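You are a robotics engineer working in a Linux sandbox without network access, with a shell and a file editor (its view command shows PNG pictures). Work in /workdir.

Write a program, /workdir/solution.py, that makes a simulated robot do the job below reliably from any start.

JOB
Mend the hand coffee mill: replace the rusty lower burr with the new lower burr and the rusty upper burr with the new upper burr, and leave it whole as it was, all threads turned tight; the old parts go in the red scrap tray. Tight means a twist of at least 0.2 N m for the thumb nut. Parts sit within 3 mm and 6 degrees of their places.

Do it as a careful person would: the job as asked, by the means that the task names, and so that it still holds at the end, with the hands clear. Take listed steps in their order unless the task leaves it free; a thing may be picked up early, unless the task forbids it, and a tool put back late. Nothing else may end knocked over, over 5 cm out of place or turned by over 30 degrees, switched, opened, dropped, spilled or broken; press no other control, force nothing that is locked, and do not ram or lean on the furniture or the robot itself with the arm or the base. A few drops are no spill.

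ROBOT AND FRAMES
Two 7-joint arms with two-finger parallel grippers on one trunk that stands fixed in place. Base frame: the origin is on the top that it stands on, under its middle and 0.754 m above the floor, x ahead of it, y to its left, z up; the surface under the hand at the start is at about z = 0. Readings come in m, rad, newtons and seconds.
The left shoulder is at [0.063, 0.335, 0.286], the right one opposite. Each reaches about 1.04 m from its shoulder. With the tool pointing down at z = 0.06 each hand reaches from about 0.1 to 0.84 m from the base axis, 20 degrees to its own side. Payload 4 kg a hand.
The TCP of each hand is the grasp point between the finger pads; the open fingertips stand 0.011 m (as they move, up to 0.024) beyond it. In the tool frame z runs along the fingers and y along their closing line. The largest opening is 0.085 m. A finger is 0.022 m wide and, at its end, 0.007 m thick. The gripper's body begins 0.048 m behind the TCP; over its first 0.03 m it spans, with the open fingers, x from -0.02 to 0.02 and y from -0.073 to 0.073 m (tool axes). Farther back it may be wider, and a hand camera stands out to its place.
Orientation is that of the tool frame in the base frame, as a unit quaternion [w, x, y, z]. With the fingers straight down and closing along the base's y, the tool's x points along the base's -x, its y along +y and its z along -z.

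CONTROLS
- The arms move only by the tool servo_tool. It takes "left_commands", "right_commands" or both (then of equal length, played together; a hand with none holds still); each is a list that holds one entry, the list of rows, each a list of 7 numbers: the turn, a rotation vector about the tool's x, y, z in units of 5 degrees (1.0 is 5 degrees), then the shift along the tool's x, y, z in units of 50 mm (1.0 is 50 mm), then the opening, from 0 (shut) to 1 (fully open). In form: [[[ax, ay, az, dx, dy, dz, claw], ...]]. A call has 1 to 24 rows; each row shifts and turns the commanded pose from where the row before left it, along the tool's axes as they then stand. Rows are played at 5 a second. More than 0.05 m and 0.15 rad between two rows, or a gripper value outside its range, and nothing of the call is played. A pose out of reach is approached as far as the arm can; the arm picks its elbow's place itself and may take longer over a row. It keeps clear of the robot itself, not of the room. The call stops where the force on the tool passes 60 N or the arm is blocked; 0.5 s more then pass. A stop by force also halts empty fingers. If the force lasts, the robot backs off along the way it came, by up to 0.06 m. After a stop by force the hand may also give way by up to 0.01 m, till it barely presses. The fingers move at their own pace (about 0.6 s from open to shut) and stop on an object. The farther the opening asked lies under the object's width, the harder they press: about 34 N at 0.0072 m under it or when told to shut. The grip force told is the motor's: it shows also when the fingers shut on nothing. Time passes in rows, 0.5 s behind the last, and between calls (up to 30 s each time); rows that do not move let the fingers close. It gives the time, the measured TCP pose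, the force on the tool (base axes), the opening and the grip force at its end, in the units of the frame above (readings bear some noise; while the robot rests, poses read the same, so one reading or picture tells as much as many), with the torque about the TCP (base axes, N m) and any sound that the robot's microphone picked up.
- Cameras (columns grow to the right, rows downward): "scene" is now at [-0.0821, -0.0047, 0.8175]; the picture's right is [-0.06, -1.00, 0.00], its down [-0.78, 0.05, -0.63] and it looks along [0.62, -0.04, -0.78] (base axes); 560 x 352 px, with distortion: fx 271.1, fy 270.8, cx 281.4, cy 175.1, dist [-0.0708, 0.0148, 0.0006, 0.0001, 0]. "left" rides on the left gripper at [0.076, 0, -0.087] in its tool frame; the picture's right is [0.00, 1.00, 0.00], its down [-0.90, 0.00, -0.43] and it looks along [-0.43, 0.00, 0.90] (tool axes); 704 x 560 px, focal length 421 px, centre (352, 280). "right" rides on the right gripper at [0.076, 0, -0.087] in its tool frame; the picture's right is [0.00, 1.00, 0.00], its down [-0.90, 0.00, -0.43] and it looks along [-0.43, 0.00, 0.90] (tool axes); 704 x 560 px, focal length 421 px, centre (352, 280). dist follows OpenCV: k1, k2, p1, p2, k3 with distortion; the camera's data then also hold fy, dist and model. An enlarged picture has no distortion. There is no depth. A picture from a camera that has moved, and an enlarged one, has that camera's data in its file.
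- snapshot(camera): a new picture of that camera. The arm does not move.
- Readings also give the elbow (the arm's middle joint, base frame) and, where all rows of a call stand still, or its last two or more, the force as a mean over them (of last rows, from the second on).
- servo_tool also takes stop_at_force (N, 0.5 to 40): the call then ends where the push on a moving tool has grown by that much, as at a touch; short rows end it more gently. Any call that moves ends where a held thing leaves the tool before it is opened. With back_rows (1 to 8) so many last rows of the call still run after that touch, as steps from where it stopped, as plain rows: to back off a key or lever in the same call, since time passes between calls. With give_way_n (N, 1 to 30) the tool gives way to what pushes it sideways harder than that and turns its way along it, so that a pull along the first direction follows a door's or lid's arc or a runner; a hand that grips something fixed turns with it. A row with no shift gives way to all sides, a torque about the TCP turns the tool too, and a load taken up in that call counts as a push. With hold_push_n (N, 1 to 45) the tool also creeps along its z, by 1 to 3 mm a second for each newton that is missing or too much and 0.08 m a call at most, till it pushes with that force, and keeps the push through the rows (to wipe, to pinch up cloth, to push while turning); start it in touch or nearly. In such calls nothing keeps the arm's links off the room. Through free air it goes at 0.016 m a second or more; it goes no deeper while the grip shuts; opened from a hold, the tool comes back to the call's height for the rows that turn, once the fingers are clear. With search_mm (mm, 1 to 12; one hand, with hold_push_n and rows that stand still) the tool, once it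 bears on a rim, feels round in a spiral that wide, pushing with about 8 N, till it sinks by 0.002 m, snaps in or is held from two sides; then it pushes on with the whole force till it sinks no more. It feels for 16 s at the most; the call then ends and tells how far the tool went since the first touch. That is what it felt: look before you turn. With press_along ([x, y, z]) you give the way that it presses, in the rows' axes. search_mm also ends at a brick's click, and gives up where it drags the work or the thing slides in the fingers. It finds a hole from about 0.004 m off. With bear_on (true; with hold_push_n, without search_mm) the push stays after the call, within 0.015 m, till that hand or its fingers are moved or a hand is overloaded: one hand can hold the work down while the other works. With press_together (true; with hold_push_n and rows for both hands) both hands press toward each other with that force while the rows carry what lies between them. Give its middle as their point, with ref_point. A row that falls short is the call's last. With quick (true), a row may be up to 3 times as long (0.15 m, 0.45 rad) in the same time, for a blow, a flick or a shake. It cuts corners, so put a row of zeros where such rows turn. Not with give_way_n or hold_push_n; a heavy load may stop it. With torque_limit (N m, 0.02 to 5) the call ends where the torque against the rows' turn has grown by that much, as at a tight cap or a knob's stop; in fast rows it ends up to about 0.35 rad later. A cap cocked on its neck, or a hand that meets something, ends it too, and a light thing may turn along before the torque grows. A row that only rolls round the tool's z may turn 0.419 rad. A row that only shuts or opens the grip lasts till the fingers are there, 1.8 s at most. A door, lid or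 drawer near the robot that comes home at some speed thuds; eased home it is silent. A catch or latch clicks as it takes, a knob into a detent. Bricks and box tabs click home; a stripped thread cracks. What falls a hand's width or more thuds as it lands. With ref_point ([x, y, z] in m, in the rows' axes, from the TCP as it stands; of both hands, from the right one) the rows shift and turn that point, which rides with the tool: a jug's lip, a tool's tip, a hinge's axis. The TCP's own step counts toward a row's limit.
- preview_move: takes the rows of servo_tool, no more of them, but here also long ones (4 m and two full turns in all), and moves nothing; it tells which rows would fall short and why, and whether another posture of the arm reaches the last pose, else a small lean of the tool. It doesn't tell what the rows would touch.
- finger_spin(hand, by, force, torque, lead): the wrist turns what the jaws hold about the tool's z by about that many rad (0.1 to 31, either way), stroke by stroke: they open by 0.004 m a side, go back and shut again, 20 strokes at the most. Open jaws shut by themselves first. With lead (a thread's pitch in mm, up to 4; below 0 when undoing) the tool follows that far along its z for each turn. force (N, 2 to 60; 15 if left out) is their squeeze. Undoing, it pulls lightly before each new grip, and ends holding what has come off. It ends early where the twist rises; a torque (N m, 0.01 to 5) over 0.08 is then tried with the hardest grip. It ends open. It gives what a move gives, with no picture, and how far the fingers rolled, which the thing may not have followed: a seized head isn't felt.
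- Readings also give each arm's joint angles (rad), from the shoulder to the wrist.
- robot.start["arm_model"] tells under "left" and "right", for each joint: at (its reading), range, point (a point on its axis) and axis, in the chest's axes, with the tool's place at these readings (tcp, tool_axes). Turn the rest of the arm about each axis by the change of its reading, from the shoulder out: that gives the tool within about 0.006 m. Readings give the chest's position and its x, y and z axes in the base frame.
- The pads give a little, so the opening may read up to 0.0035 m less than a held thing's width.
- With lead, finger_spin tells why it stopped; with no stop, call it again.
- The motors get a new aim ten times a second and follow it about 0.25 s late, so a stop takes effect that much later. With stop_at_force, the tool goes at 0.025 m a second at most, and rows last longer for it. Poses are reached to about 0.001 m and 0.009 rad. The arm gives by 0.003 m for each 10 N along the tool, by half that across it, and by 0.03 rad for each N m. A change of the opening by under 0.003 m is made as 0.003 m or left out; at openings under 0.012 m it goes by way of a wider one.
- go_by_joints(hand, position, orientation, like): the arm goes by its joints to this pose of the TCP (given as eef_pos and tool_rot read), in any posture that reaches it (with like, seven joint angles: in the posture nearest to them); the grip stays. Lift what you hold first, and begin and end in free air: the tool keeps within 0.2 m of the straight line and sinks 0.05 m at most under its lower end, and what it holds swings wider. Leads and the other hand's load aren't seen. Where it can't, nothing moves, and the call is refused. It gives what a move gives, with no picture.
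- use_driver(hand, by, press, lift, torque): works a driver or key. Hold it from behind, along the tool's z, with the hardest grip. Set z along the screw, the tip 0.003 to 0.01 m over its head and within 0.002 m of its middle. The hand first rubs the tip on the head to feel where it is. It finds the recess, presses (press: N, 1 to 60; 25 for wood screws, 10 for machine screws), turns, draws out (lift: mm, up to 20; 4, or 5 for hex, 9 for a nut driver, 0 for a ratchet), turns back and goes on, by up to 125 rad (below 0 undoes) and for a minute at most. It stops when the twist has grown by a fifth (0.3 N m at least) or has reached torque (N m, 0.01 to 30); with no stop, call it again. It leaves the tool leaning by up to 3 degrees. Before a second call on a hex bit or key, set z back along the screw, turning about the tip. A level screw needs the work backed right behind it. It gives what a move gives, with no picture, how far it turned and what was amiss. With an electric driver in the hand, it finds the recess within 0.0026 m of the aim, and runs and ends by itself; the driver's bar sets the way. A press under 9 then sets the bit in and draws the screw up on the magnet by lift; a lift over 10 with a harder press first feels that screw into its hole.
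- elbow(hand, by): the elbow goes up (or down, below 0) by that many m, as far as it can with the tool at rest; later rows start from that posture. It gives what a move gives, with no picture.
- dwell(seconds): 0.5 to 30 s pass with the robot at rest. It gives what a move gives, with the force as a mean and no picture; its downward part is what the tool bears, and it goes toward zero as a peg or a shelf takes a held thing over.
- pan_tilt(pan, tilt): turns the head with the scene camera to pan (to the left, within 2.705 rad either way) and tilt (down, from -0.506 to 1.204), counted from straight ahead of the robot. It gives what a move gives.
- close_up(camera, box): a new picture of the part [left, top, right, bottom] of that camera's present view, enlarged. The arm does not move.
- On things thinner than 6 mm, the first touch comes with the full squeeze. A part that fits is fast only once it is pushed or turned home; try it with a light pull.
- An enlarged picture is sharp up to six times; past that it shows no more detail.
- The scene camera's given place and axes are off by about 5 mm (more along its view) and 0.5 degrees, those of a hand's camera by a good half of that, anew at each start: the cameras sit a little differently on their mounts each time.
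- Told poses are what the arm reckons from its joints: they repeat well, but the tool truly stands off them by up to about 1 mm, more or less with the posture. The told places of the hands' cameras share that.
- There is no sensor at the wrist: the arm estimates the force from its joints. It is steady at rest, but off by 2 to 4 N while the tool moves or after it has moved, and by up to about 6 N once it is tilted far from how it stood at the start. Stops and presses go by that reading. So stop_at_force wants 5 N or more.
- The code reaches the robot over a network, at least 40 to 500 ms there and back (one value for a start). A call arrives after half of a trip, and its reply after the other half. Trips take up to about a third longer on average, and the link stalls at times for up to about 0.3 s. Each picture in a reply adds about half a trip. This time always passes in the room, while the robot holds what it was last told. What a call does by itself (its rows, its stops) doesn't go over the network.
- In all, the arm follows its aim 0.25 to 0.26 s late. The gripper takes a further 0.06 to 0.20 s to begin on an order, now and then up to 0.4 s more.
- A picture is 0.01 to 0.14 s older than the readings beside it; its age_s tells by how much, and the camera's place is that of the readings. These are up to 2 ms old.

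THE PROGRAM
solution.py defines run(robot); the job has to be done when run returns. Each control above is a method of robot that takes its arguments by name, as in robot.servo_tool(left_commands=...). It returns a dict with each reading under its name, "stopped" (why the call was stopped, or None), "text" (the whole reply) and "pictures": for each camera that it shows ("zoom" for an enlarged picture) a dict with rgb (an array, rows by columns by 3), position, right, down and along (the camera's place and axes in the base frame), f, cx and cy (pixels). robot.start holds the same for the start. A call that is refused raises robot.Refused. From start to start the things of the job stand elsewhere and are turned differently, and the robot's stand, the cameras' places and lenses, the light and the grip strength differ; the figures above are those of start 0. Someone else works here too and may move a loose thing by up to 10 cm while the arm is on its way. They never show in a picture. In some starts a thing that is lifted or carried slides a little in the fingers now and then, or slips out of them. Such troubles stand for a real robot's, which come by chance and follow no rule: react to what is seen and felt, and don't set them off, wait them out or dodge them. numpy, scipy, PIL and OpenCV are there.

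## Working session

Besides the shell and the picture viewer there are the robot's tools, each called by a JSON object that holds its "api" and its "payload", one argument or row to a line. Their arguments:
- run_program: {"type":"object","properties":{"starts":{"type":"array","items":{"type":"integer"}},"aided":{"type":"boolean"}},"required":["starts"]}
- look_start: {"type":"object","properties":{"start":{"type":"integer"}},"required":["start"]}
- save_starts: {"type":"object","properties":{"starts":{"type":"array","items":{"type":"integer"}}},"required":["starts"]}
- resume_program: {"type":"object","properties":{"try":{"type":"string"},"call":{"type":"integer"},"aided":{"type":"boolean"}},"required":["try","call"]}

Start 0 reads:
time: 0.0
left_eef_pos: [0.3199, 0.1969, 0.4342]
left_tool_rot: [0.0, 0.0, 1.0, 0.0]
left_contact_force: [0.1, 0.0, 0.1]
left_wrist_torque: [-0.02, 0.03, -0.02]
left_gripper_width: 0.0853
left_grip_force: 0.0
left_joint angles: [0.543, -0.049, 0.07, 1.501, 0.002, 1.691, 2.67]
left_elbow: [0.045, 0.3451, 0.706]
right_eef_pos: [0.3503, -0.1358, 0.42]
right_tool_rot: [-0.001, -0.001, 1.0, -0.001]
right_contact_force: [0.0, 0.0, 0.0]
right_wrist_torque: [0.01, -0.01, 0.01]
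right_gripper_width: 0.0853
right_grip_force: 0.1
right_joint angles: [0.463, 0.093, -0.14, 1.401, 0.012, 1.651, 2.543]
right_elbow: [0.0961, -0.3181, 0.7051]
chest position: [-0.0, -0.0, 0.2858]
chest axes: [[1.0, 0.0, 0.0], [0.0, 1.0, 0.0], [0.0, 0.0, 1.0]]
head pan, tilt: [-0.059, 0.895]
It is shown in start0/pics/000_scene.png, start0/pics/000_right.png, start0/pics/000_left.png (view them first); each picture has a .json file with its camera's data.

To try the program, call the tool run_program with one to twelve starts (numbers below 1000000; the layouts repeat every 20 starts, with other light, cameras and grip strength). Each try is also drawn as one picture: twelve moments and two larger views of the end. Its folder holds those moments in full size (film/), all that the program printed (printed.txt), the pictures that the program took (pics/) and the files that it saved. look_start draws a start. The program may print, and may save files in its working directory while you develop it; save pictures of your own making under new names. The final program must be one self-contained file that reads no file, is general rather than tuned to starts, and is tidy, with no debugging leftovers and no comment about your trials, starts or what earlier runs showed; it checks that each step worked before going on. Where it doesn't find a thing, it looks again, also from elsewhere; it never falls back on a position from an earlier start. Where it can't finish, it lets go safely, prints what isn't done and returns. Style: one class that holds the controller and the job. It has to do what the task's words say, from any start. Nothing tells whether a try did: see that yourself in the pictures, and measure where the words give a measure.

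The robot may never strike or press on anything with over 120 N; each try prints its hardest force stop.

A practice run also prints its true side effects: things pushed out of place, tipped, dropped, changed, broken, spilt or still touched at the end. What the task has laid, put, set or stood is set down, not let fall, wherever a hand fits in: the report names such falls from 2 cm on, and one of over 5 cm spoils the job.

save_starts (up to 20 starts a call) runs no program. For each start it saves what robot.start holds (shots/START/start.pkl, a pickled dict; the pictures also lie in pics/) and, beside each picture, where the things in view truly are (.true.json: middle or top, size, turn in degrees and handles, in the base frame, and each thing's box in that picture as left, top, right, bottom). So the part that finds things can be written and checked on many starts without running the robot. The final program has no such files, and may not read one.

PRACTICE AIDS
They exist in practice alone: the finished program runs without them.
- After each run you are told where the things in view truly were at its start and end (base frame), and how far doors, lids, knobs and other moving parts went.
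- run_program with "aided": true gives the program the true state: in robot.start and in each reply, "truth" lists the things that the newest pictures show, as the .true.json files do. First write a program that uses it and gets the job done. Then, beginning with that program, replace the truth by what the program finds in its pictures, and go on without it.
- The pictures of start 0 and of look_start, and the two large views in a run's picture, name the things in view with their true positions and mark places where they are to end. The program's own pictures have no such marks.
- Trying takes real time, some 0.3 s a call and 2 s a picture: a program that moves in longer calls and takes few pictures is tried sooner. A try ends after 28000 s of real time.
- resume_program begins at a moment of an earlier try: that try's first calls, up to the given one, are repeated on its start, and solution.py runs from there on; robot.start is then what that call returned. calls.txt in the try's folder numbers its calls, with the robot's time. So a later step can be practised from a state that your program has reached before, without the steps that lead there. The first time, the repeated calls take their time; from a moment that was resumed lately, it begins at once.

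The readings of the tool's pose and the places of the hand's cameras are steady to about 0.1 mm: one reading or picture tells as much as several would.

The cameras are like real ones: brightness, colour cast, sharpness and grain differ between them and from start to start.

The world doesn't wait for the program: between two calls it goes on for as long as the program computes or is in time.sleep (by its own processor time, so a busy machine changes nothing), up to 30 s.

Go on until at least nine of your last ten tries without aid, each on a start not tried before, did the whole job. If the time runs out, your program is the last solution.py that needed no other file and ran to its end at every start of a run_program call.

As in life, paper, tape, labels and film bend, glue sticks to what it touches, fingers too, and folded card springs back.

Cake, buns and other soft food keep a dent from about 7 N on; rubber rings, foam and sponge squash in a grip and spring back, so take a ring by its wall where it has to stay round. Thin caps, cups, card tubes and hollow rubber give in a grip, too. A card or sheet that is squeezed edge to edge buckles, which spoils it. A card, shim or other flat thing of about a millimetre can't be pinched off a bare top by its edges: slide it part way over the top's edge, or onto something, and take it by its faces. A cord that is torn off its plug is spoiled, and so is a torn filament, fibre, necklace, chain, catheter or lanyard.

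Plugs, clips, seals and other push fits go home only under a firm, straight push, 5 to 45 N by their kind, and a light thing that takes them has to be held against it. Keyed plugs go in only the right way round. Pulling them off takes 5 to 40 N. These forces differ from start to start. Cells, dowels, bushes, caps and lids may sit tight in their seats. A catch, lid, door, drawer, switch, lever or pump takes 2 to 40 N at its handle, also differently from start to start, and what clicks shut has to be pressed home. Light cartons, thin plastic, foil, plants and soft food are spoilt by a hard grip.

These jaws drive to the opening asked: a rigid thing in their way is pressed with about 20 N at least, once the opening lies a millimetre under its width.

```bash
cd /workdir; ls -laR . | head -50; cat start0/pics/*.json; nproc; free -g; python3 -c "import cv2, numpy, scipy; print(cv2.__version__, numpy.__version__, scipy.__version__)"
```

```text
.:
total 16
drwxr-xr-x  4 agent agent 4096 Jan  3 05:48 .
drwxr-xr-x 22 root  root  4096 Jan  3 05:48 ..
drwxr-xr-x  2 agent agent 4096 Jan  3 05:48 pics
drwxr-xr-x  3 agent agent 4096 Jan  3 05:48 start0

./pics:
total 8
drwxr-xr-x 2 agent agent 4096 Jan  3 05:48 .
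drwxr-xr-x 4 agent agent 4096 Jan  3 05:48 ..

./start0:
total 12
drwxr-xr-x 3 agent agent 4096 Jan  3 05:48 .
drwxr-xr-x 4 agent agent 4096 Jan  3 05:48 ..
drwxr-xr-x 2 agent agent 4096 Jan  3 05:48 pics

./start0/pics:
total 1292
drwxr-xr-x 2 agent agent   4096 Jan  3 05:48 .
drwxr-xr-x 3 agent agent   4096 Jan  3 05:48 ..
-rw-r--r-- 1 agent agent    197 Jan  1  1970 000_left.json
-rw-r--r-- 1 agent agent 497782 Jan  1  1970 000_left.png
-rw-r--r-- 1 agent agent    197 Jan  1  1970 000_right.json
-rw-r--r-- 1 agent agent 511270 Jan  1  1970 000_right.png
-rw-r--r-- 1 agent agent    277 Jan  1  1970 000_scene.json
-rw-r--r-- 1 agent agent 288783 Jan  1  1970 000_scene.png
{"position": [0.2431, 0.1982, 0.5215], "right": [0.0008, 1.0, -0.0009], "down": [0.9029, -0.0003, 0.4298], "along": [0.4298, -0.0011, -0.9029], "f": 421.2, "cx": 352.0, "cy": 280.0, "age_s": 0.039}{"position": [0.2748, -0.1379, 0.507], "right": [-0.0014, 1.0, -0.0014], "down": [0.9037, 0.0019, 0.4284], "along": [0.4284, -0.0006, -0.9037], "f": 421.2, "cx": 352.0, "cy": 280.0, "age_s": 0.047}{"position": [-0.0821, -0.0047, 0.8175], "right": [-0.0599, -0.9982, 0.0], "down": [-0.7786, 0.0467, -0.6258], "along": [0.6247, -0.0375, -0.78], "f": 271.1, "cx": 281.4, "cy": 175.1, "fy": 270.8, "dist": [-0.0708, 0.0148, 0.0006, 0.0001, 0], "model": "radial", "age_s": 0.044}2
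               total        used        free      shared  buff/cache   available
Mem:               3           0           3           0           0           3
Swap:              0           0           0
4.12.0 2.3.5 1.16.1
```

View /workdir/start0/pics/000_scene.png

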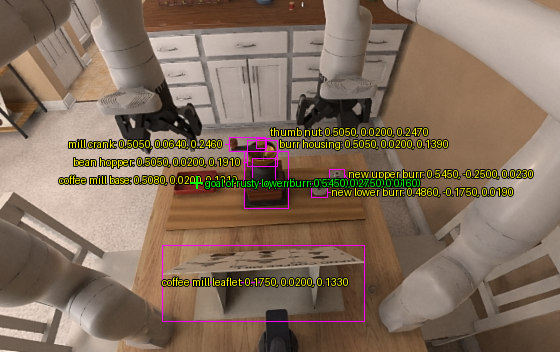

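View /workdir/start0/pics/000_right.png

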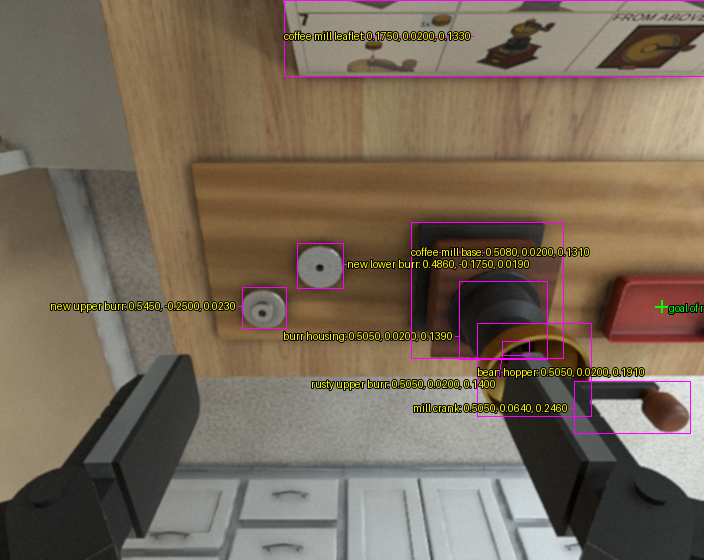

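View /workdir/start0/pics/000_left.png

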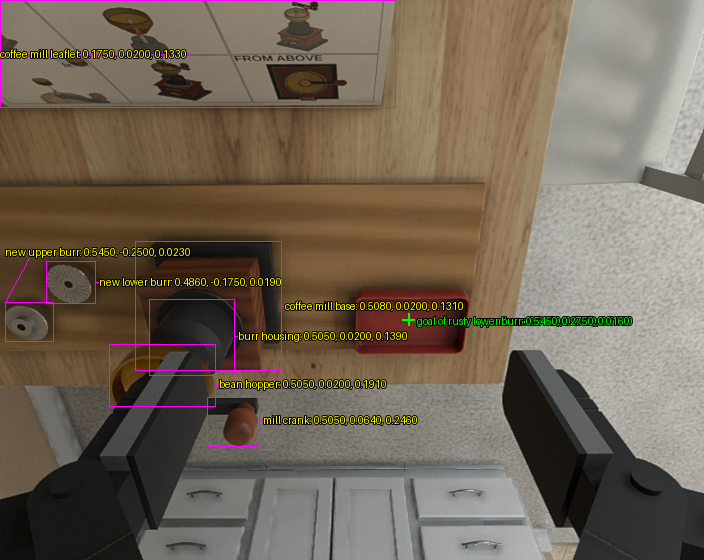

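{"api": "save_starts", "payload": {
  "starts": [0,1,2,3,4,5,6,7,8,9,10,11,12,13,14,15,16,17,18,19]
}}

```text
shots/0: start.pkl, pics/000_scene.true.json, pics/000_right.true.json, pics/000_left.true.json
shots/1: start.pkl, pics/000_scene.true.json, pics/000_right.true.json, pics/000_left.true.json
shots/2: start.pkl, pics/000_scene.true.json, pics/000_right.true.json, pics/000_left.true.json
shots/3: start.pkl, pics/000_scene.true.json, pics/000_right.true.json, pics/000_left.true.json
shots/4: start.pkl, pics/000_scene.true.json, pics/000_right.true.json, pics/000_left.true.json
shots/5: start.pkl, pics/000_scene.true.json, pics/000_right.true.json, pics/000_left.true.json
shots/6: start.pkl, pics/000_scene.true.json, pics/000_right.true.json, pics/000_left.true.json
shots/7: start.pkl, pics/000_scene.true.json, pics/000_right.true.json, pics/000_left.true.json
shots/8: start.pkl, pics/000_scene.true.json, pics/000_right.true.json, pics/000_left.true.json
shots/9: start.pkl, pics/000_scene.true.json, pics/000_right.true.json, pics/000_left.true.json
shots/10: start.pkl, pics/000_scene.true.json, pics/000_right.true.json, pics/000_left.true.json
shots/11: start.pkl, pics/000_scene.true.json, pics/000_right.true.json, pics/000_left.true.json
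shots/12: start.pkl, pics/000_scene.true.json, pics/000_right.true.json, pics/000_left.true.json
shots/13: start.pkl, pics/000_scene.true.json, pics/000_right.true.json, pics/000_left.true.json
shots/14: start.pkl, pics/000_scene.true.json, pics/000_right.true.json, pics/000_left.true.json
shots/15: start.pkl, pics/000_scene.true.json, pics/000_right.true.json, pics/000_left.true.json
shots/16: start.pkl, pics/000_scene.true.json, pics/000_right.true.json, pics/000_left.true.json
shots/17: start.pkl, pics/000_scene.true.json, pics/000_right.true.json, pics/000_left.true.json
shots/18: start.pkl, pics/000_scene.true.json, pics/000_right.true.json, pics/000_left.true.json
shots/19: start.pkl, pics/000_scene.true.json, pics/000_right.true.json, pics/000_left.true.json
```

```bash
cd /workdir; ls shots/0 shots/0/pics; cat shots/0/pics/000_scene.true.json; echo; cat shots/0/pics/000_right.true.json; python3 -c "
import pickle
s=pickle.load(open('shots/0/start.pkl','rb'))
for k,v in s.items():
    if k=='pictures':
        for c,p in v.items(): print(c,{a:(b if a!='rgb' else b.shape) for a,b in p.items()})
    else: print(k,v)
"
```

```text
shots/0:
pics
start.pkl

shots/0/pics:
000_left.json
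000_left.png
000_left.true.json
000_right.json
000_right.png
000_right.true.json
000_scene.json
000_scene.png
000_scene.true.json
{"time_s": 0.0, "things": [{"name": "new lower burr", "centre": [0.486, -0.175, 0.019], "size": [0.054, 0.054, 0.013], "yaw": 176.0, "tilt": 0, "foot_top_z": [0.012, 0.025], "box": [311, 183, 327, 197]}, {"name": "new upper burr", "centre": [0.545, -0.25, 0.023], "size": [0.054, 0.054, 0.022], "yaw": 90.0, "tilt": 0, "foot_top_z": [0.012, 0.034], "box": [329, 169, 344, 183]}, {"name": "burr housing", "centre": [0.505, 0.02, 0.139], "size": [0.078, 0.078, 0.07], "yaw": 90.0, "tilt": 0, "foot_top_z": [0.104, 0.174], "box": [252, 158, 275, 183]}, {"name": "bean hopper", "centre": [0.505, 0.02, 0.191], "size": [0.09, 0.09, 0.054], "yaw": 90.0, "tilt": 0, "foot_top_z": [0.164, 0.218], "box": [247, 140, 277, 166]}, {"name": "mill crank", "centre": [0.505, 0.064, 0.246], "size": [0.105, 0.026, 0.044], "yaw": 90.0, "tilt": 0, "foot_top_z": [0.224, 0.268], "box": [229, 137, 265, 151]}, {"name": "thumb nut", "centre": [0.505, 0.02, 0.247], "size": [0.028, 0.028, 0.018], "yaw": 90.0, "tilt": 0, "foot_top_z": [0.238, 0.256], "box": [256, 138, 266, 148]}, {"name": "rusty upper burr", "centre": [0.505, 0.02, 0.14], "size": [0.054, 0.054, 0.022], "yaw": 90.0, "tilt": 0, "foot_top_z": [0.129, 0.151]}, {"name": "mill scrap", "top": [0.545, 0.275, 0.016], "size": [0.144, 0.084], "yaw": 90.0}, {"name": "coffee mill leaflet", "centre": [0.175, 0.02, 0.133], "size": [0.42, 0.193, 0.265], "yaw": 90.0, "tilt": 0, "foot_top_z": [0.0, 0.265], "box": [162, 245, 364, 321]}, {"name": "coffee mill base", "centre": [0.508, 0.02, 0.131], "size": [0.15, 0.155, 0.238], "yaw": 90.0, "tilt": 0, "foot_top_z": [0.012, 0.25], "box": [244, 151, 288, 208]}]}
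{"time_s": 0.0, "things": [{"name": "new lower burr", "centre": [0.486, -0.175, 0.019], "size": [0.054, 0.054, 0.013], "yaw": 176.0, "tilt": 0, "foot_top_z": [0.012, 0.025], "box": [297, 243, 343, 288]}, {"name": "new upper burr", "centre": [0.545, -0.25, 0.023], "size": [0.054, 0.054, 0.022], "yaw": 90.0, "tilt": 0, "foot_top_z": [0.012, 0.034], "box": [242, 287, 286, 328]}, {"name": "burr housing", "centre": [0.505, 0.02, 0.139], "size": [0.078, 0.078, 0.07], "yaw": 90.0, "tilt": 0, "foot_top_z": [0.104, 0.174], "box": [459, 281, 547, 359]}, {"name": "bean hopper", "centre": [0.505, 0.02, 0.191], "size": [0.09, 0.09, 0.054], "yaw": 90.0, "tilt": 0, "foot_top_z": [0.164, 0.218], "box": [477, 323, 591, 416]}, {"name": "mill crank", "centre": [0.505, 0.064, 0.246], "size": [0.105, 0.026, 0.044], "yaw": 90.0, "tilt": 0, "foot_top_z": [0.224, 0.268], "box": [574, 381, 690, 433]}, {"name": "thumb nut", "centre": [0.505, 0.02, 0.247], "size": [0.028, 0.028, 0.018], "yaw": 90.0, "tilt": 0, "foot_top_z": [0.238, 0.256]}, {"name": "rusty upper burr", "centre": [0.505, 0.02, 0.14], "size": [0.054, 0.054, 0.022], "yaw": 90.0, "tilt": 0, "foot_top_z": [0.129, 0.151], "box": [502, 341, 529, 355]}, {"name": "mill scrap", "top": [0.545, 0.275, 0.016], "size": [0.144, 0.084], "yaw": 90.0}, {"name": "coffee mill leaflet", "centre": [0.175, 0.02, 0.133], "size": [0.42, 0.193, 0.265], "yaw": 90.0, "tilt": 0, "foot_top_z": [0.0, 0.265], "box": [284, 0, 704, 76]}, {"name": "coffee mill base", "centre": [0.508, 0.02, 0.131], "size": [0.15, 0.155, 0.238], "yaw": 90.0, "tilt": 0, "foot_top_z": [0.012, 0.25], "box": [411, 222, 563, 358]}]}stopped None
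text time: 0.0
left_eef_pos: [0.3199, 0.1969, 0.4342]
left_tool_rot: [0.0, 0.0, 1.0, 0.0]
left_contact_force: [0.1, 0.0, 0.1]
left_wrist_torque: [-0.02, 0.03, -0.02]
left_gripper_width: 0.0853
left_grip_force: 0.0
left_joint angles: [0.543, -0.049, 0.07, 1.501, 0.002, 1.691, 2.67]
left_elbow: [0.045, 0.3451, 0.706]
right_eef_pos: [0.3503, -0.1358, 0.42]
right_tool_rot: [-0.001, -0.001, 1.0, -0.001]
right_contact_force: [0.0, 0.0, 0.0]
right_wrist_torque: [0.01, -0.01, 0.01]
right_gripper_width: 0.0853
right_grip_force: 0.1
right_joint angles: [0.463, 0.093, -0.14, 1.401, 0.012, 1.651, 2.543]
right_elbow: [0.0961, -0.3181, 0.7051]
chest position: [-0.0, -0.0, 0.2858]
chest axes: [[1.0, 0.0, 0.0], [0.0, 1.0, 0.0], [0.0, 0.0, 1.0]]
head pan, tilt: [-0.059, 0.895]
time 0.0
left_eef_pos [0.3199, 0.1969, 0.4342]
left_tool_rot [0.0, 0.0, 1.0, 0.0]
left_contact_force [0.1, 0.0, 0.1]
left_wrist_torque [-0.02, 0.03, -0.02]
left_gripper_width 0.0853
left_grip_force 0.0
left_joint angles [0.543, -0.049, 0.07, 1.501, 0.002, 1.691, 2.67]
left_elbow [0.045, 0.3451, 0.706]
right_eef_pos [0.3503, -0.1358, 0.42]
right_tool_rot [-0.001, -0.001, 1.0, -0.001]
right_contact_force [0.0, 0.0, 0.0]
right_wrist_torque [0.01, -0.01, 0.01]
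right_gripper_width 0.0853
right_grip_force 0.1
right_joint angles [0.463, 0.093, -0.14, 1.401, 0.012, 1.651, 2.543]
right_elbow [0.0961, -0.3181, 0.7051]
chest position [-0.0, -0.0, 0.2858]
chest axes [[1.0, 0.0, 0.0], [0.0, 1.0, 0.0], [0.0, 0.0, 1.0]]
head pan, tilt [-0.059, 0.895]
scene {'position': array([-0.0821, -0.0047,  0.8175]), 'right': array([-0.0599, -0.9982,  0.    ]), 'down': array([-0.7786,  0.0467, -0.6258]), 'along': array([ 0.6247, -0.0375, -0.78  ]), 'f': 271.1, 'cx': 281.4, 'cy': 175.1, 'fy': 270.8, 'dist': array([-0.0708,  0.0148,  0.0006,  0.0001,  0.    ]), 'model': 'radial', 'age_s': 0.044, 'rgb': (352, 560, 3)}
right {'position': array([ 0.2748, -0.1379,  0.507 ]), 'right': array([-0.0014,  1.    , -0.0014]), 'down': array([0.9037, 0.0019, 0.4284]), 'along': array([ 4.284e-01, -6.000e-04, -9.037e-01]), 'f': 421.2, 'cx': 352.0, 'cy': 280.0, 'age_s': 0.047, 'rgb': (560, 704, 3)}
left {'position': array([0.2431, 0.1982, 0.5215]), 'right': array([ 8.e-04,  1.e+00, -9.e-04]), 'down': array([ 9.029e-01, -3.000e-04,  4.298e-01]), 'along': array([ 0.4298, -0.0011, -0.9029]), 'f': 421.2, 'cx': 352.0, 'cy': 280.0, 'age_s': 0.039, 'rgb': (560, 704, 3)}
arm_model {'left': {'at': [0.54245, -0.04957, 0.06981, 1.50029, 0.00244, 1.69105, 2.66966], 'range': [[-3.05433, 3.05433], [-2.19911, 2.19911], [-3.05433, 3.05433], [0.03491, 2.53073], [-3.05433, 3.05433], [-2.04204, 2.04204], [-3.05433, 3.05433]], 'point': [[0.06, 0.33, -0.1283], [0.0628, 0.3346, 0.0], [0.0572, 0.3454, 0.2102], [0.0453, 0.3451, 0.4203], [0.2267, 0.2453, 0.4453], [0.3203, 0.1973, 0.4579], [0.3201, 0.197, 0.2905]], 'axis': [[0.0, 0.0, -1.0], [0.5163, 0.8564, 0.0], [-0.0424, 0.0255, 0.9988], [0.4554, 0.8903, -0.0034], [0.8841, -0.4518, 0.1197], [0.4552, 0.8904, -0.001], [-0.0007, -0.0008, -1.0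]], 'slides': [False, False, False, False, False, False, False], 'tcp': [0.32, 0.1969, 0.1484], 'tool_axes': [[-1.0, 0.0006, 0.0007], [0.0006, 1.0, -0.0008], [-0.0007, -0.0008, -1.0]]}, 'right': {'at': [0.46286, 0.09233, -0.1391, 1.40098, 0.01239, 1.65195, 2.54277], 'range': [[-3.05433, 3.05433], [-2.19911, 2.19911], [-3.05433, 3.05433], [0.03491, 2.53073], [-3.05433, 3.05433], [-2.04204, 2.04204], [-3.05433, 3.05433]], 'point': [[0.06, -0.33, -0.1283], [0.0624, -0.3348, 0.0], [0.0826, -0.3318, 0.2095], [0.0964, -0.3179, 0.4191], [0.2642, -0.1953, 0.4355], [0.3512, -0.1355, 0.4438], [0.3507, -0.1355, 0.2763]], 'axis': [[0.0, 0.0, 1.0], [-0.4466, 0.8948, 0.0], [-0.0825, -0.0412, -0.9957], [-0.5658, 0.8244, 0.0128], [-0.8225, -0.5633, -0.0783], [-0.565, 0.8251, 0.0004], [0.0025, 0.0012, 1.0]], 'slides': [False, False, False, False, False, False, False], 'tcp': [0.3504, -0.1357, 0.1343], 'tool_axes': [[-1.0, -0.0017, 0.0025], [-0.0017, 1.0, -0.0012], [-0.0025, -0.0012, -1.0]]}}
```

```bash
cd /workdir; cat > /tmp/l.py <<'E'
import json,pickle
from PIL import Image
import numpy as np
for i in range(20):
    T={}
    for c in ['scene','left','right']:
        for t in json.load(open(f'shots/{i}/pics/000_{c}.true.json'))['things']: T[t['name']]=t
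    s=pickle.load(open(f'shots/{i}/start.pkl','rb'))
    print('---',i,s['left_eef_pos'],s['right_eef_pos'],s['head pan, tilt'],s['chest position'])
    for n,t in sorted(T.items()): print('  ',n,t.get('centre',t.get('top')),t['size'],t['yaw'],t.get('foot_top_z'))
ims=[pickle.load(open(f'shots/{i}/start.pkl','rb'))['pictures']['scene']['rgb'][90:330,130:430] for i in range(20)]
Image.fromarray(np.vstack([np.hstack(ims[r*5:r*5+5]) for r in range(4)])).save('/tmp/a.png')
E
python3 /tmp/l.py
```

```text
--- 0 [0.3199, 0.1969, 0.4342] [0.3503, -0.1358, 0.42] [-0.059, 0.895] [-0.0, -0.0, 0.2858]
   bean hopper [0.505, 0.02, 0.191] [0.09, 0.09, 0.054] 90.0 [0.164, 0.218]
   burr housing [0.505, 0.02, 0.139] [0.078, 0.078, 0.07] 90.0 [0.104, 0.174]
   coffee mill base [0.508, 0.02, 0.131] [0.15, 0.155, 0.238] 90.0 [0.012, 0.25]
   coffee mill leaflet [0.175, 0.02, 0.133] [0.42, 0.193, 0.265] 90.0 [0.0, 0.265]
   mill crank [0.505, 0.064, 0.246] [0.105, 0.026, 0.044] 90.0 [0.224, 0.268]
   mill scrap [0.545, 0.275, 0.016] [0.144, 0.084] 90.0 None
   new lower burr [0.486, -0.175, 0.019] [0.054, 0.054, 0.013] 176.0 [0.012, 0.025]
   new upper burr [0.545, -0.25, 0.023] [0.054, 0.054, 0.022] 90.0 [0.012, 0.034]
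   rusty upper burr [0.505, 0.02, 0.14] [0.054, 0.054, 0.022] 90.0 [0.129, 0.151]
   thumb nut [0.505, 0.02, 0.247] [0.028, 0.028, 0.018] 90.0 [0.238, 0.256]
--- 1 [0.3601, 0.1076, 0.4165] [0.4196, -0.1879, 0.3834] [-0.044, 0.81] [-0.0001, 0.0, 0.2858]
   bean hopper [0.555, -0.03, 0.191] [0.09, 0.09, 0.054] 90.0 [0.164, 0.218]
   burr housing [0.555, -0.03, 0.139] [0.078, 0.078, 0.07] 90.0 [0.104, 0.174]
   coffee mill base [0.558, -0.03, 0.131] [0.15, 0.155, 0.238] 90.0 [0.012, 0.25]
   coffee mill leaflet [0.225, -0.03, 0.133] [0.42, 0.193, 0.265] 90.0 [0.0, 0.265]
   mill crank [0.555, 0.014, 0.246] [0.105, 0.026, 0.044] 90.0 [0.224, 0.268]
   mill scrap [0.595, 0.225, 0.016] [0.144, 0.084] 90.0 None
   new lower burr [0.674, -0.278, 0.013] [0.054, 0.054, 0.013] -77.0 [-0.001, 0.027]
   new upper burr [0.595, -0.3, 0.023] [0.054, 0.054, 0.022] 90.0 [0.012, 0.034]
   oak work board [0.53, -0.03, 0.006] [0.68, 0.24, 0.012] 90.0 [0.0, 0.012]
   thumb nut [0.555, -0.03, 0.247] [0.028, 0.028, 0.018] 90.0 [0.238, 0.256]
--- 2 [0.362, 0.1019, 0.3832] [0.3511, -0.134, 0.3833] [0.052, 0.815] [-0.0, 0.0, 0.2858]
   bean hopper [0.555, -0.03, 0.191] [0.09, 0.09, 0.054] 90.0 [0.164, 0.218]
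   burr housing [0.555, -0.03, 0.139] [0.078, 0.078, 0.07] 90.0 [0.104, 0.174]
   coffee mill base [0.558, -0.03, 0.131] [0.15, 0.155, 0.238] 90.0 [0.012, 0.25]
   coffee mill leaflet [0.225, -0.03, 0.133] [0.42, 0.193, 0.265] 90.0 [0.0, 0.265]
   icing tip [0.18, -0.33, 0.019] [0.027, 0.027, 0.038] 99.0 [0.0, 0.038]
   mill crank [0.555, 0.014, 0.246] [0.105, 0.026, 0.044] 90.0 [0.224, 0.268]
   mill scrap [0.595, 0.225, 0.016] [0.144, 0.084] 90.0 None
   new lower burr [0.711, -0.258, 0.007] [0.054, 0.054, 0.013] 14.0 [0.0, 0.013]
   new upper burr [0.595, -0.3, 0.023] [0.054, 0.054, 0.022] 90.0 [0.012, 0.034]
   oak work board [0.53, -0.03, 0.006] [0.68, 0.24, 0.012] 90.0 [0.0, 0.012]
   red scrap tray [0.595, 0.225, 0.025] [0.15, 0.09, 0.026] 90.0 [0.012, 0.038]
   thumb nut [0.555, -0.03, 0.247] [0.028, 0.028, 0.018] 90.0 [0.238, 0.256]
--- 3 [0.3451, 0.15, 0.3833] [0.42, -0.1875, 0.3838] [-0.232, 0.782] [0.0001, 0.0001, 0.2858]
   bean hopper [0.555, -0.03, 0.191] [0.09, 0.09, 0.054] 90.0 [0.164, 0.218]
   burr housing [0.555, -0.03, 0.139] [0.078, 0.078, 0.07] 90.0 [0.104, 0.174]
   coffee mill base [0.558, -0.03, 0.131] [0.15, 0.155, 0.238] 90.0 [0.012, 0.25]
   coffee mill leaflet [0.225, -0.03, 0.133] [0.42, 0.193, 0.265] 90.0 [0.0, 0.265]
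   mill crank [0.555, 0.014, 0.246] [0.105, 0.026, 0.044] 90.0 [0.224, 0.268]
   mill scrap [0.595, 0.225, 0.016] [0.144, 0.084] 90.0 None
   new lower burr [0.518, -0.26, 0.019] [0.054, 0.054, 0.013] -31.0 [0.012, 0.025]
   new upper burr [0.595, -0.3, 0.023] [0.054, 0.054, 0.022] 90.0 [0.012, 0.034]
   oak work board [0.53, -0.03, 0.006] [0.68, 0.24, 0.012] 90.0 [0.0, 0.012]
   red scrap tray [0.595, 0.225, 0.025] [0.15, 0.09, 0.026] 90.0 [0.012, 0.038]
   thumb nut [0.555, -0.03, 0.247] [0.028, 0.028, 0.018] 90.0 [0.238, 0.256]
--- 4 [0.3281, 0.1833, 0.4632] [0.3476, -0.1435, 0.4182] [0.033, 0.866] [0.0, -0.0001, 0.2855]
   bean hopper [0.505, 0.02, 0.191] [0.09, 0.09, 0.054] 90.0 [0.164, 0.218]
   burr housing [0.505, 0.02, 0.139] [0.078, 0.078, 0.07] 90.0 [0.104, 0.174]
   coffee mill base [0.508, 0.02, 0.131] [0.15, 0.155, 0.238] 90.0 [0.012, 0.25]
   coffee mill leaflet [0.175, 0.02, 0.133] [0.42, 0.193, 0.265] 90.0 [0.0, 0.265]
   mill crank [0.505, 0.064, 0.246] [0.105, 0.026, 0.044] 90.0 [0.224, 0.268]
   mill scrap [0.545, 0.275, 0.016] [0.144, 0.084] 90.0 None
   new lower burr [0.46, -0.247, 0.019] [0.054, 0.054, 0.013] -100.0 [0.012, 0.025]
   new upper burr [0.545, -0.25, 0.023] [0.054, 0.054, 0.022] 90.0 [0.012, 0.034]
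   rusty upper burr [0.505, 0.02, 0.14] [0.054, 0.054, 0.022] 90.0 [0.129, 0.151]
   thumb nut [0.505, 0.02, 0.247] [0.028, 0.028, 0.018] 90.0 [0.238, 0.256]
--- 5 [0.3447, 0.15, 0.4533] [0.351, -0.1328, 0.4611] [0.094, 0.85] [-0.0002, -0.0001, 0.2858]
   bean hopper [0.555, -0.03, 0.191] [0.09, 0.09, 0.054] 90.0 [0.164, 0.218]
   burr housing [0.555, -0.03, 0.139] [0.078, 0.078, 0.07] 90.0 [0.104, 0.174]
   coffee mill leaflet [0.225, -0.03, 0.133] [0.42, 0.193, 0.265] 90.0 [0.0, 0.265]
   mill crank [0.555, 0.014, 0.246] [0.105, 0.026, 0.044] 90.0 [0.224, 0.268]
   mill scrap [0.595, 0.225, 0.016] [0.144, 0.084] 90.0 None
   new lower burr [0.564, -0.226, 0.019] [0.054, 0.054, 0.013] 166.0 [0.012, 0.025]
   new upper burr [0.595, -0.3, 0.023] [0.054, 0.054, 0.022] 90.0 [0.012, 0.034]
   rusty upper burr [0.555, -0.03, 0.14] [0.054, 0.054, 0.022] 90.0 [0.129, 0.151]
   thumb nut [0.555, -0.03, 0.247] [0.028, 0.028, 0.018] 90.0 [0.238, 0.256]
--- 6 [0.3628, 0.1016, 0.3833] [0.3293, -0.1812, 0.4033] [0.04, 0.859] [0.0001, 0.0, 0.2859]
   bean hopper [0.555, -0.03, 0.191] [0.09, 0.09, 0.054] 90.0 [0.164, 0.218]
   burr housing [0.555, -0.03, 0.139] [0.078, 0.078, 0.07] 90.0 [0.104, 0.174]
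   coffee mill base [0.558, -0.03, 0.131] [0.15, 0.155, 0.238] 90.0 [0.012, 0.25]
   coffee mill leaflet [0.225, -0.03, 0.133] [0.42, 0.193, 0.265] 90.0 [0.0, 0.265]
   icing tip [0.18, -0.33, 0.019] [0.027, 0.027, 0.038] 99.0 [0.0, 0.038]
   mill crank [0.555, 0.014, 0.246] [0.105, 0.026, 0.044] 90.0 [0.224, 0.268]
   mill scrap [0.595, 0.225, 0.016] [0.144, 0.084] 90.0 None
   new lower burr [0.518, -0.262, 0.019] [0.054, 0.054, 0.013] -162.0 [0.012, 0.025]
   new upper burr [0.595, -0.3, 0.023] [0.054, 0.054, 0.022] 90.0 [0.012, 0.034]
   oak work board [0.53, -0.03, 0.006] [0.68, 0.24, 0.012] 90.0 [0.0, 0.012]
   red scrap tray [0.595, 0.225, 0.025] [0.15, 0.09, 0.026] 90.0 [0.012, 0.038]
   thumb nut [0.555, -0.03, 0.247] [0.028, 0.028, 0.018] 90.0 [0.238, 0.256]
--- 7 [0.3534, 0.1279, 0.4543] [0.3431, -0.1537, 0.4757] [-0.009, 0.838] [0.0001, 0.0, 0.2859]
   bean hopper [0.555, -0.03, 0.191] [0.09, 0.09, 0.054] 90.0 [0.164, 0.218]
   burr housing [0.555, -0.03, 0.139] [0.078, 0.078, 0.07] 90.0 [0.104, 0.174]
   coffee mill leaflet [0.225, -0.03, 0.133] [0.42, 0.193, 0.265] 90.0 [0.0, 0.265]
   mill crank [0.555, 0.014, 0.246] [0.105, 0.026, 0.044] 90.0 [0.224, 0.268]
   mill scrap [0.595, 0.225, 0.016] [0.144, 0.084] 90.0 None
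   new lower burr [0.511, -0.263, 0.019] [0.054, 0.054, 0.013] 19.0 [0.012, 0.025]
   new upper burr [0.595, -0.3, 0.023] [0.054, 0.054, 0.022] 90.0 [0.012, 0.034]
   rusty upper burr [0.555, -0.03, 0.14] [0.054, 0.054, 0.022] 90.0 [0.129, 0.151]
   thumb nut [0.555, -0.03, 0.247] [0.028, 0.028, 0.018] 90.0 [0.238, 0.256]
--- 8 [0.4156, 0.1969, 0.3835] [0.3609, -0.1062, 0.4057] [0.131, 0.871] [0.0001, -0.0, 0.2859]
   bean hopper [0.555, 0.02, 0.191] [0.09, 0.09, 0.054] 90.0 [0.164, 0.218]
   burr housing [0.555, 0.02, 0.139] [0.078, 0.078, 0.07] 90.0 [0.104, 0.174]
   coffee mill base [0.558, 0.02, 0.131] [0.15, 0.155, 0.238] 90.0 [0.012, 0.25]
   coffee mill leaflet [0.225, 0.02, 0.133] [0.42, 0.193, 0.265] 90.0 [0.0, 0.265]
   mill crank [0.555, 0.064, 0.246] [0.105, 0.026, 0.044] 90.0 [0.224, 0.268]
   mill scrap [0.595, 0.275, 0.016] [0.144, 0.084] 90.0 None
   new lower burr [0.511, -0.216, 0.019] [0.054, 0.054, 0.013] 111.0 [0.012, 0.025]
   new upper burr [0.595, -0.25, 0.023] [0.054, 0.054, 0.022] 90.0 [0.012, 0.034]
   oak work board [0.53, 0.02, 0.006] [0.68, 0.24, 0.012] 90.0 [0.0, 0.012]
   red scrap tray [0.595, 0.275, 0.025] [0.15, 0.09, 0.026] 90.0 [0.012, 0.038]
   thumb nut [0.555, 0.02, 0.247] [0.028, 0.028, 0.018] 90.0 [0.238, 0.256]
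--- 9 [0.3395, 0.1611, 0.4511] [0.4172, -0.1914, 0.3841] [-0.047, 0.819] [0.0001, 0.0001, 0.2858]
   bean hopper [0.555, -0.03, 0.191] [0.09, 0.09, 0.054] 90.0 [0.164, 0.218]
   burr housing [0.555, -0.03, 0.139] [0.078, 0.078, 0.07] 90.0 [0.104, 0.174]
   coffee mill base [0.558, -0.03, 0.131] [0.15, 0.155, 0.238] 90.0 [0.012, 0.25]
   coffee mill leaflet [0.225, -0.03, 0.133] [0.42, 0.193, 0.265] 90.0 [0.0, 0.265]
   mill crank [0.555, 0.014, 0.246] [0.105, 0.026, 0.044] 90.0 [0.224, 0.268]
   mill scrap [0.595, 0.225, 0.016] [0.144, 0.084] 90.0 None
   new lower burr [0.618, -0.226, 0.019] [0.054, 0.054, 0.013] -94.0 [0.012, 0.025]
   new upper burr [0.595, -0.3, 0.023] [0.054, 0.054, 0.022] 90.0 [0.012, 0.034]
   oak work board [0.53, -0.03, 0.006] [0.68, 0.24, 0.012] 90.0 [0.0, 0.012]
   thumb nut [0.555, -0.03, 0.247] [0.028, 0.028, 0.018] 90.0 [0.238, 0.256]
--- 10 [0.3491, 0.1405, 0.4638] [0.354, -0.1282, 0.4596] [0.073, 0.833] [-0.0, 0.0, 0.2858]
   bean hopper [0.555, -0.03, 0.191] [0.09, 0.09, 0.054] 90.0 [0.164, 0.218]
   burr housing [0.555, -0.03, 0.139] [0.078, 0.078, 0.07] 90.0 [0.104, 0.174]
   coffee mill leaflet [0.225, -0.03, 0.133] [0.42, 0.193, 0.265] 90.0 [0.0, 0.265]
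   mill crank [0.555, 0.014, 0.246] [0.105, 0.026, 0.044] 90.0 [0.224, 0.268]
   mill scrap [0.595, 0.225, 0.016] [0.144, 0.084] 90.0 None
   new lower burr [0.557, -0.223, 0.019] [0.054, 0.054, 0.013] -89.0 [0.012, 0.025]
   new upper burr [0.595, -0.3, 0.023] [0.054, 0.054, 0.022] 90.0 [0.012, 0.034]
   rusty upper burr [0.555, -0.03, 0.14] [0.054, 0.054, 0.022] 90.0 [0.129, 0.151]
   thumb nut [0.555, -0.03, 0.247] [0.028, 0.028, 0.018] 90.0 [0.238, 0.256]
--- 11 [0.3317, 0.1767, 0.3829] [0.3471, -0.1468, 0.4468] [0.037, 0.822] [0.0001, -0.0, 0.2857]
   bean hopper [0.555, -0.03, 0.191] [0.09, 0.09, 0.054] 90.0 [0.164, 0.218]
   burr housing [0.555, -0.03, 0.139] [0.078, 0.078, 0.07] 90.0 [0.104, 0.174]
   coffee mill base [0.558, -0.03, 0.131] [0.15, 0.155, 0.238] 90.0 [0.012, 0.25]
   coffee mill leaflet [0.225, -0.03, 0.133] [0.42, 0.193, 0.265] 90.0 [0.0, 0.265]
   mill crank [0.555, 0.014, 0.246] [0.105, 0.026, 0.044] 90.0 [0.224, 0.268]
   mill scrap [0.595, 0.225, 0.016] [0.144, 0.084] 90.0 None
   new lower burr [0.66, -0.156, 0.015] [0.054, 0.054, 0.013] -21.0 [-0.002, 0.033]
   new upper burr [0.595, -0.3, 0.023] [0.054, 0.054, 0.022] 90.0 [0.012, 0.034]
   thumb nut [0.555, -0.03, 0.247] [0.028, 0.028, 0.018] 90.0 [0.238, 0.256]
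--- 12 [0.4198, 0.1889, 0.3832] [0.3633, -0.0985, 0.3826] [0.154, 0.867] [-0.0, -0.0002, 0.2858]
   bean hopper [0.505, 0.02, 0.191] [0.09, 0.09, 0.054] 90.0 [0.164, 0.218]
   burr housing [0.505, 0.02, 0.139] [0.078, 0.078, 0.07] 90.0 [0.104, 0.174]
   coffee mill base [0.508, 0.02, 0.131] [0.15, 0.155, 0.238] 90.0 [0.012, 0.25]
   coffee mill leaflet [0.175, 0.02, 0.133] [0.42, 0.193, 0.265] 90.0 [0.0, 0.265]
   mill crank [0.505, 0.064, 0.246] [0.105, 0.026, 0.044] 90.0 [0.224, 0.268]
   mill scrap [0.545, 0.275, 0.016] [0.144, 0.084] 90.0 None
   new lower burr [0.622, -0.18, 0.013] [0.054, 0.054, 0.013] 97.0 [-0.001, 0.027]
   new upper burr [0.545, -0.25, 0.023] [0.054, 0.054, 0.022] 90.0 [0.012, 0.034]
   oak work board [0.48, 0.02, 0.006] [0.68, 0.24, 0.012] 90.0 [0.0, 0.012]
   red scrap tray [0.545, 0.275, 0.025] [0.15, 0.09, 0.026] 90.0 [0.012, 0.038]
   rusty upper burr [0.505, 0.02, 0.14] [0.054, 0.054, 0.022] 90.0 [0.129, 0.151]
   thumb nut [0.505, 0.02, 0.247] [0.028, 0.028, 0.018] 90.0 [0.238, 0.256]
--- 13 [0.3478, 0.1436, 0.438] [0.3279, -0.1843, 0.4679] [0.068, 0.852] [0.0, 0.0002, 0.2856]
   bean hopper [0.555, -0.03, 0.191] [0.09, 0.09, 0.054] 90.0 [0.164, 0.218]
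   burr housing [0.555, -0.03, 0.139] [0.078, 0.078, 0.07] 90.0 [0.104, 0.174]
   coffee mill leaflet [0.225, -0.03, 0.133] [0.42, 0.193, 0.265] 90.0 [0.0, 0.265]
   mill crank [0.555, 0.014, 0.246] [0.105, 0.026, 0.044] 90.0 [0.224, 0.268]
   mill scrap [0.595, 0.225, 0.016] [0.144, 0.084] 90.0 None
   new lower burr [0.542, -0.219, 0.019] [0.054, 0.054, 0.013] 175.0 [0.012, 0.025]
   new upper burr [0.595, -0.3, 0.023] [0.054, 0.054, 0.022] 90.0 [0.012, 0.034]
   thumb nut [0.555, -0.03, 0.247] [0.028, 0.028, 0.018] 90.0 [0.238, 0.256]
--- 14 [0.4166, 0.1947, 0.3835] [0.3616, -0.1035, 0.4258] [-0.065, 0.853] [0.0, 0.0, 0.2859]
   bean hopper [0.505, 0.02, 0.191] [0.09, 0.09, 0.054] 90.0 [0.164, 0.218]
   burr housing [0.505, 0.02, 0.139] [0.078, 0.078, 0.07] 90.0 [0.104, 0.174]
   coffee mill base [0.508, 0.02, 0.131] [0.15, 0.155, 0.238] 90.0 [0.012, 0.25]
   coffee mill leaflet [0.175, 0.02, 0.133] [0.42, 0.193, 0.265] 90.0 [0.0, 0.265]
   mill crank [0.505, 0.064, 0.246] [0.105, 0.026, 0.044] 90.0 [0.224, 0.268]
   mill scrap [0.545, 0.275, 0.016] [0.144, 0.084] 90.0 None
   new lower burr [0.566, -0.326, 0.017] [0.054, 0.054, 0.013] 93.0 [0.0, 0.034]
   new upper burr [0.545, -0.25, 0.023] [0.054, 0.054, 0.022] 90.0 [0.012, 0.034]
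   oak work board [0.48, 0.02, 0.006] [0.68, 0.24, 0.012] 90.0 [0.0, 0.012]
   red scrap tray [0.545, 0.275, 0.025] [0.15, 0.09, 0.026] 90.0 [0.012, 0.038]
   rusty upper burr [0.505, 0.02, 0.14] [0.054, 0.054, 0.022] 90.0 [0.129, 0.151]
   thumb nut [0.505, 0.02, 0.247] [0.028, 0.028, 0.018] 90.0 [0.238, 0.256]
--- 15 [0.3598, 0.1112, 0.4351] [0.3567, -0.1196, 0.4175] [-0.026, 0.822] [-0.0001, -0.0001, 0.2857]
   bean hopper [0.555, -0.03, 0.191] [0.09, 0.09, 0.054] 90.0 [0.164, 0.218]
   burr housing [0.555, -0.03, 0.139] [0.078, 0.078, 0.07] 90.0 [0.104, 0.174]
   coffee mill base [0.558, -0.03, 0.131] [0.15, 0.155, 0.238] 90.0 [0.012, 0.25]
   coffee mill leaflet [0.225, -0.03, 0.133] [0.42, 0.193, 0.265] 90.0 [0.0, 0.265]
   mill crank [0.555, 0.014, 0.246] [0.105, 0.026, 0.044] 90.0 [0.224, 0.268]
   mill scrap [0.595, 0.225, 0.016] [0.144, 0.084] 90.0 None
   new lower burr [0.659, -0.202, 0.016] [0.054, 0.054, 0.013] -142.0 [-0.003, 0.035]
   new upper burr [0.595, -0.3, 0.023] [0.054, 0.054, 0.022] 90.0 [0.012, 0.034]
   thumb nut [0.555, -0.03, 0.247] [0.028, 0.028, 0.018] 90.0 [0.238, 0.256]
--- 16 [0.3275, 0.1845, 0.4654] [0.3372, -0.1664, 0.4759] [0.042, 0.864] [0.0, -0.0001, 0.2857]
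   bean hopper [0.505, 0.02, 0.191] [0.09, 0.09, 0.054] 90.0 [0.164, 0.218]
   burr housing [0.505, 0.02, 0.139] [0.078, 0.078, 0.07] 90.0 [0.104, 0.174]
   coffee mill leaflet [0.175, 0.02, 0.133] [0.42, 0.193, 0.265] 90.0 [0.0, 0.265]
   mill crank [0.505, 0.064, 0.246] [0.105, 0.026, 0.044] 90.0 [0.224, 0.268]
   mill scrap [0.545, 0.275, 0.016] [0.144, 0.084] 90.0 None
   new lower burr [0.57, -0.336, 0.014] [0.054, 0.054, 0.013] -54.0 [-0.003, 0.031]
   new upper burr [0.545, -0.25, 0.023] [0.054, 0.054, 0.022] 90.0 [0.012, 0.034]
   rusty upper burr [0.505, 0.02, 0.14] [0.054, 0.054, 0.022] 90.0 [0.129, 0.151]
   thumb nut [0.505, 0.02, 0.247] [0.028, 0.028, 0.018] 90.0 [0.238, 0.256]
--- 17 [0.3475, 0.1451, 0.4285] [0.3297, -0.1814, 0.4324] [0.059, 0.82] [-0.0002, -0.0, 0.2858]
   bean hopper [0.555, -0.03, 0.191] [0.09, 0.09, 0.054] 90.0 [0.164, 0.218]
   burr housing [0.555, -0.03, 0.139] [0.078, 0.078, 0.07] 90.0 [0.104, 0.174]
   coffee mill leaflet [0.225, -0.03, 0.133] [0.42, 0.193, 0.265] 90.0 [0.0, 0.265]
   mill crank [0.555, 0.014, 0.246] [0.105, 0.026, 0.044] 90.0 [0.224, 0.268]
   mill scrap [0.595, 0.225, 0.016] [0.144, 0.084] 90.0 None
   new lower burr [0.675, -0.189, 0.013] [0.054, 0.054, 0.013] -134.0 [-0.002, 0.028]
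   new upper burr [0.595, -0.3, 0.023] [0.054, 0.054, 0.022] 90.0 [0.012, 0.034]
   thumb nut [0.555, -0.03, 0.247] [0.028, 0.028, 0.018] 90.0 [0.238, 0.256]
--- 18 [0.3308, 0.1788, 0.4875] [0.3568, -0.1181, 0.3828] [-0.096, 0.89] [-0.0001, -0.0001, 0.2858]
   bean hopper [0.505, 0.02, 0.191] [0.09, 0.09, 0.054] 90.0 [0.164, 0.218]
   burr housing [0.505, 0.02, 0.139] [0.078, 0.078, 0.07] 90.0 [0.104, 0.174]
   coffee mill base [0.508, 0.02, 0.131] [0.15, 0.155, 0.238] 90.0 [0.012, 0.25]
   coffee mill leaflet [0.175, 0.02, 0.133] [0.42, 0.193, 0.265] 90.0 [0.0, 0.265]
   mill crank [0.505, 0.064, 0.246] [0.105, 0.026, 0.044] 90.0 [0.224, 0.268]
   mill scrap [0.545, 0.275, 0.016] [0.144, 0.084] 90.0 None
   new lower burr [0.512, -0.332, 0.015] [0.054, 0.054, 0.013] 160.0 [-0.002, 0.032]
   new upper burr [0.545, -0.25, 0.023] [0.054, 0.054, 0.022] 90.0 [0.012, 0.034]
   oak work board [0.48, 0.02, 0.006] [0.68, 0.24, 0.012] 90.0 [0.0, 0.012]
   rusty upper burr [0.505, 0.02, 0.14] [0.054, 0.054, 0.022] 90.0 [0.129, 0.151]
   thumb nut [0.505, 0.02, 0.247] [0.028, 0.028, 0.018] 90.0 [0.238, 0.256]
--- 19 [0.3391, 0.1631, 0.4252] [0.364, -0.0949, 0.3832] [0.079, 0.848] [-0.0001, -0.0, 0.2857]
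   bean hopper [0.505, 0.02, 0.191] [0.09, 0.09, 0.054] 90.0 [0.164, 0.218]
   burr housing [0.505, 0.02, 0.139] [0.078, 0.078, 0.07] 90.0 [0.104, 0.174]
   coffee mill base [0.508, 0.02, 0.131] [0.15, 0.155, 0.238] 90.0 [0.012, 0.25]
   coffee mill leaflet [0.175, 0.02, 0.133] [0.42, 0.193, 0.265] 90.0 [0.0, 0.265]
   mill crank [0.505, 0.064, 0.246] [0.105, 0.026, 0.044] 90.0 [0.224, 0.268]
   mill scrap [0.545, 0.275, 0.016] [0.144, 0.084] 90.0 None
   new lower burr [0.638, -0.241, 0.007] [0.054, 0.054, 0.013] -92.0 [0.0, 0.013]
   new upper burr [0.545, -0.25, 0.023] [0.054, 0.054, 0.022] 90.0 [0.012, 0.034]
   oak work board [0.48, 0.02, 0.006] [0.68, 0.24, 0.012] 90.0 [0.0, 0.012]
   rusty upper burr [0.505, 0.02, 0.14] [0.054, 0.054, 0.022] 90.0 [0.129, 0.151]
   thumb nut [0.505, 0.02, 0.247] [0.028, 0.028, 0.018] 90.0 [0.238, 0.256]
```

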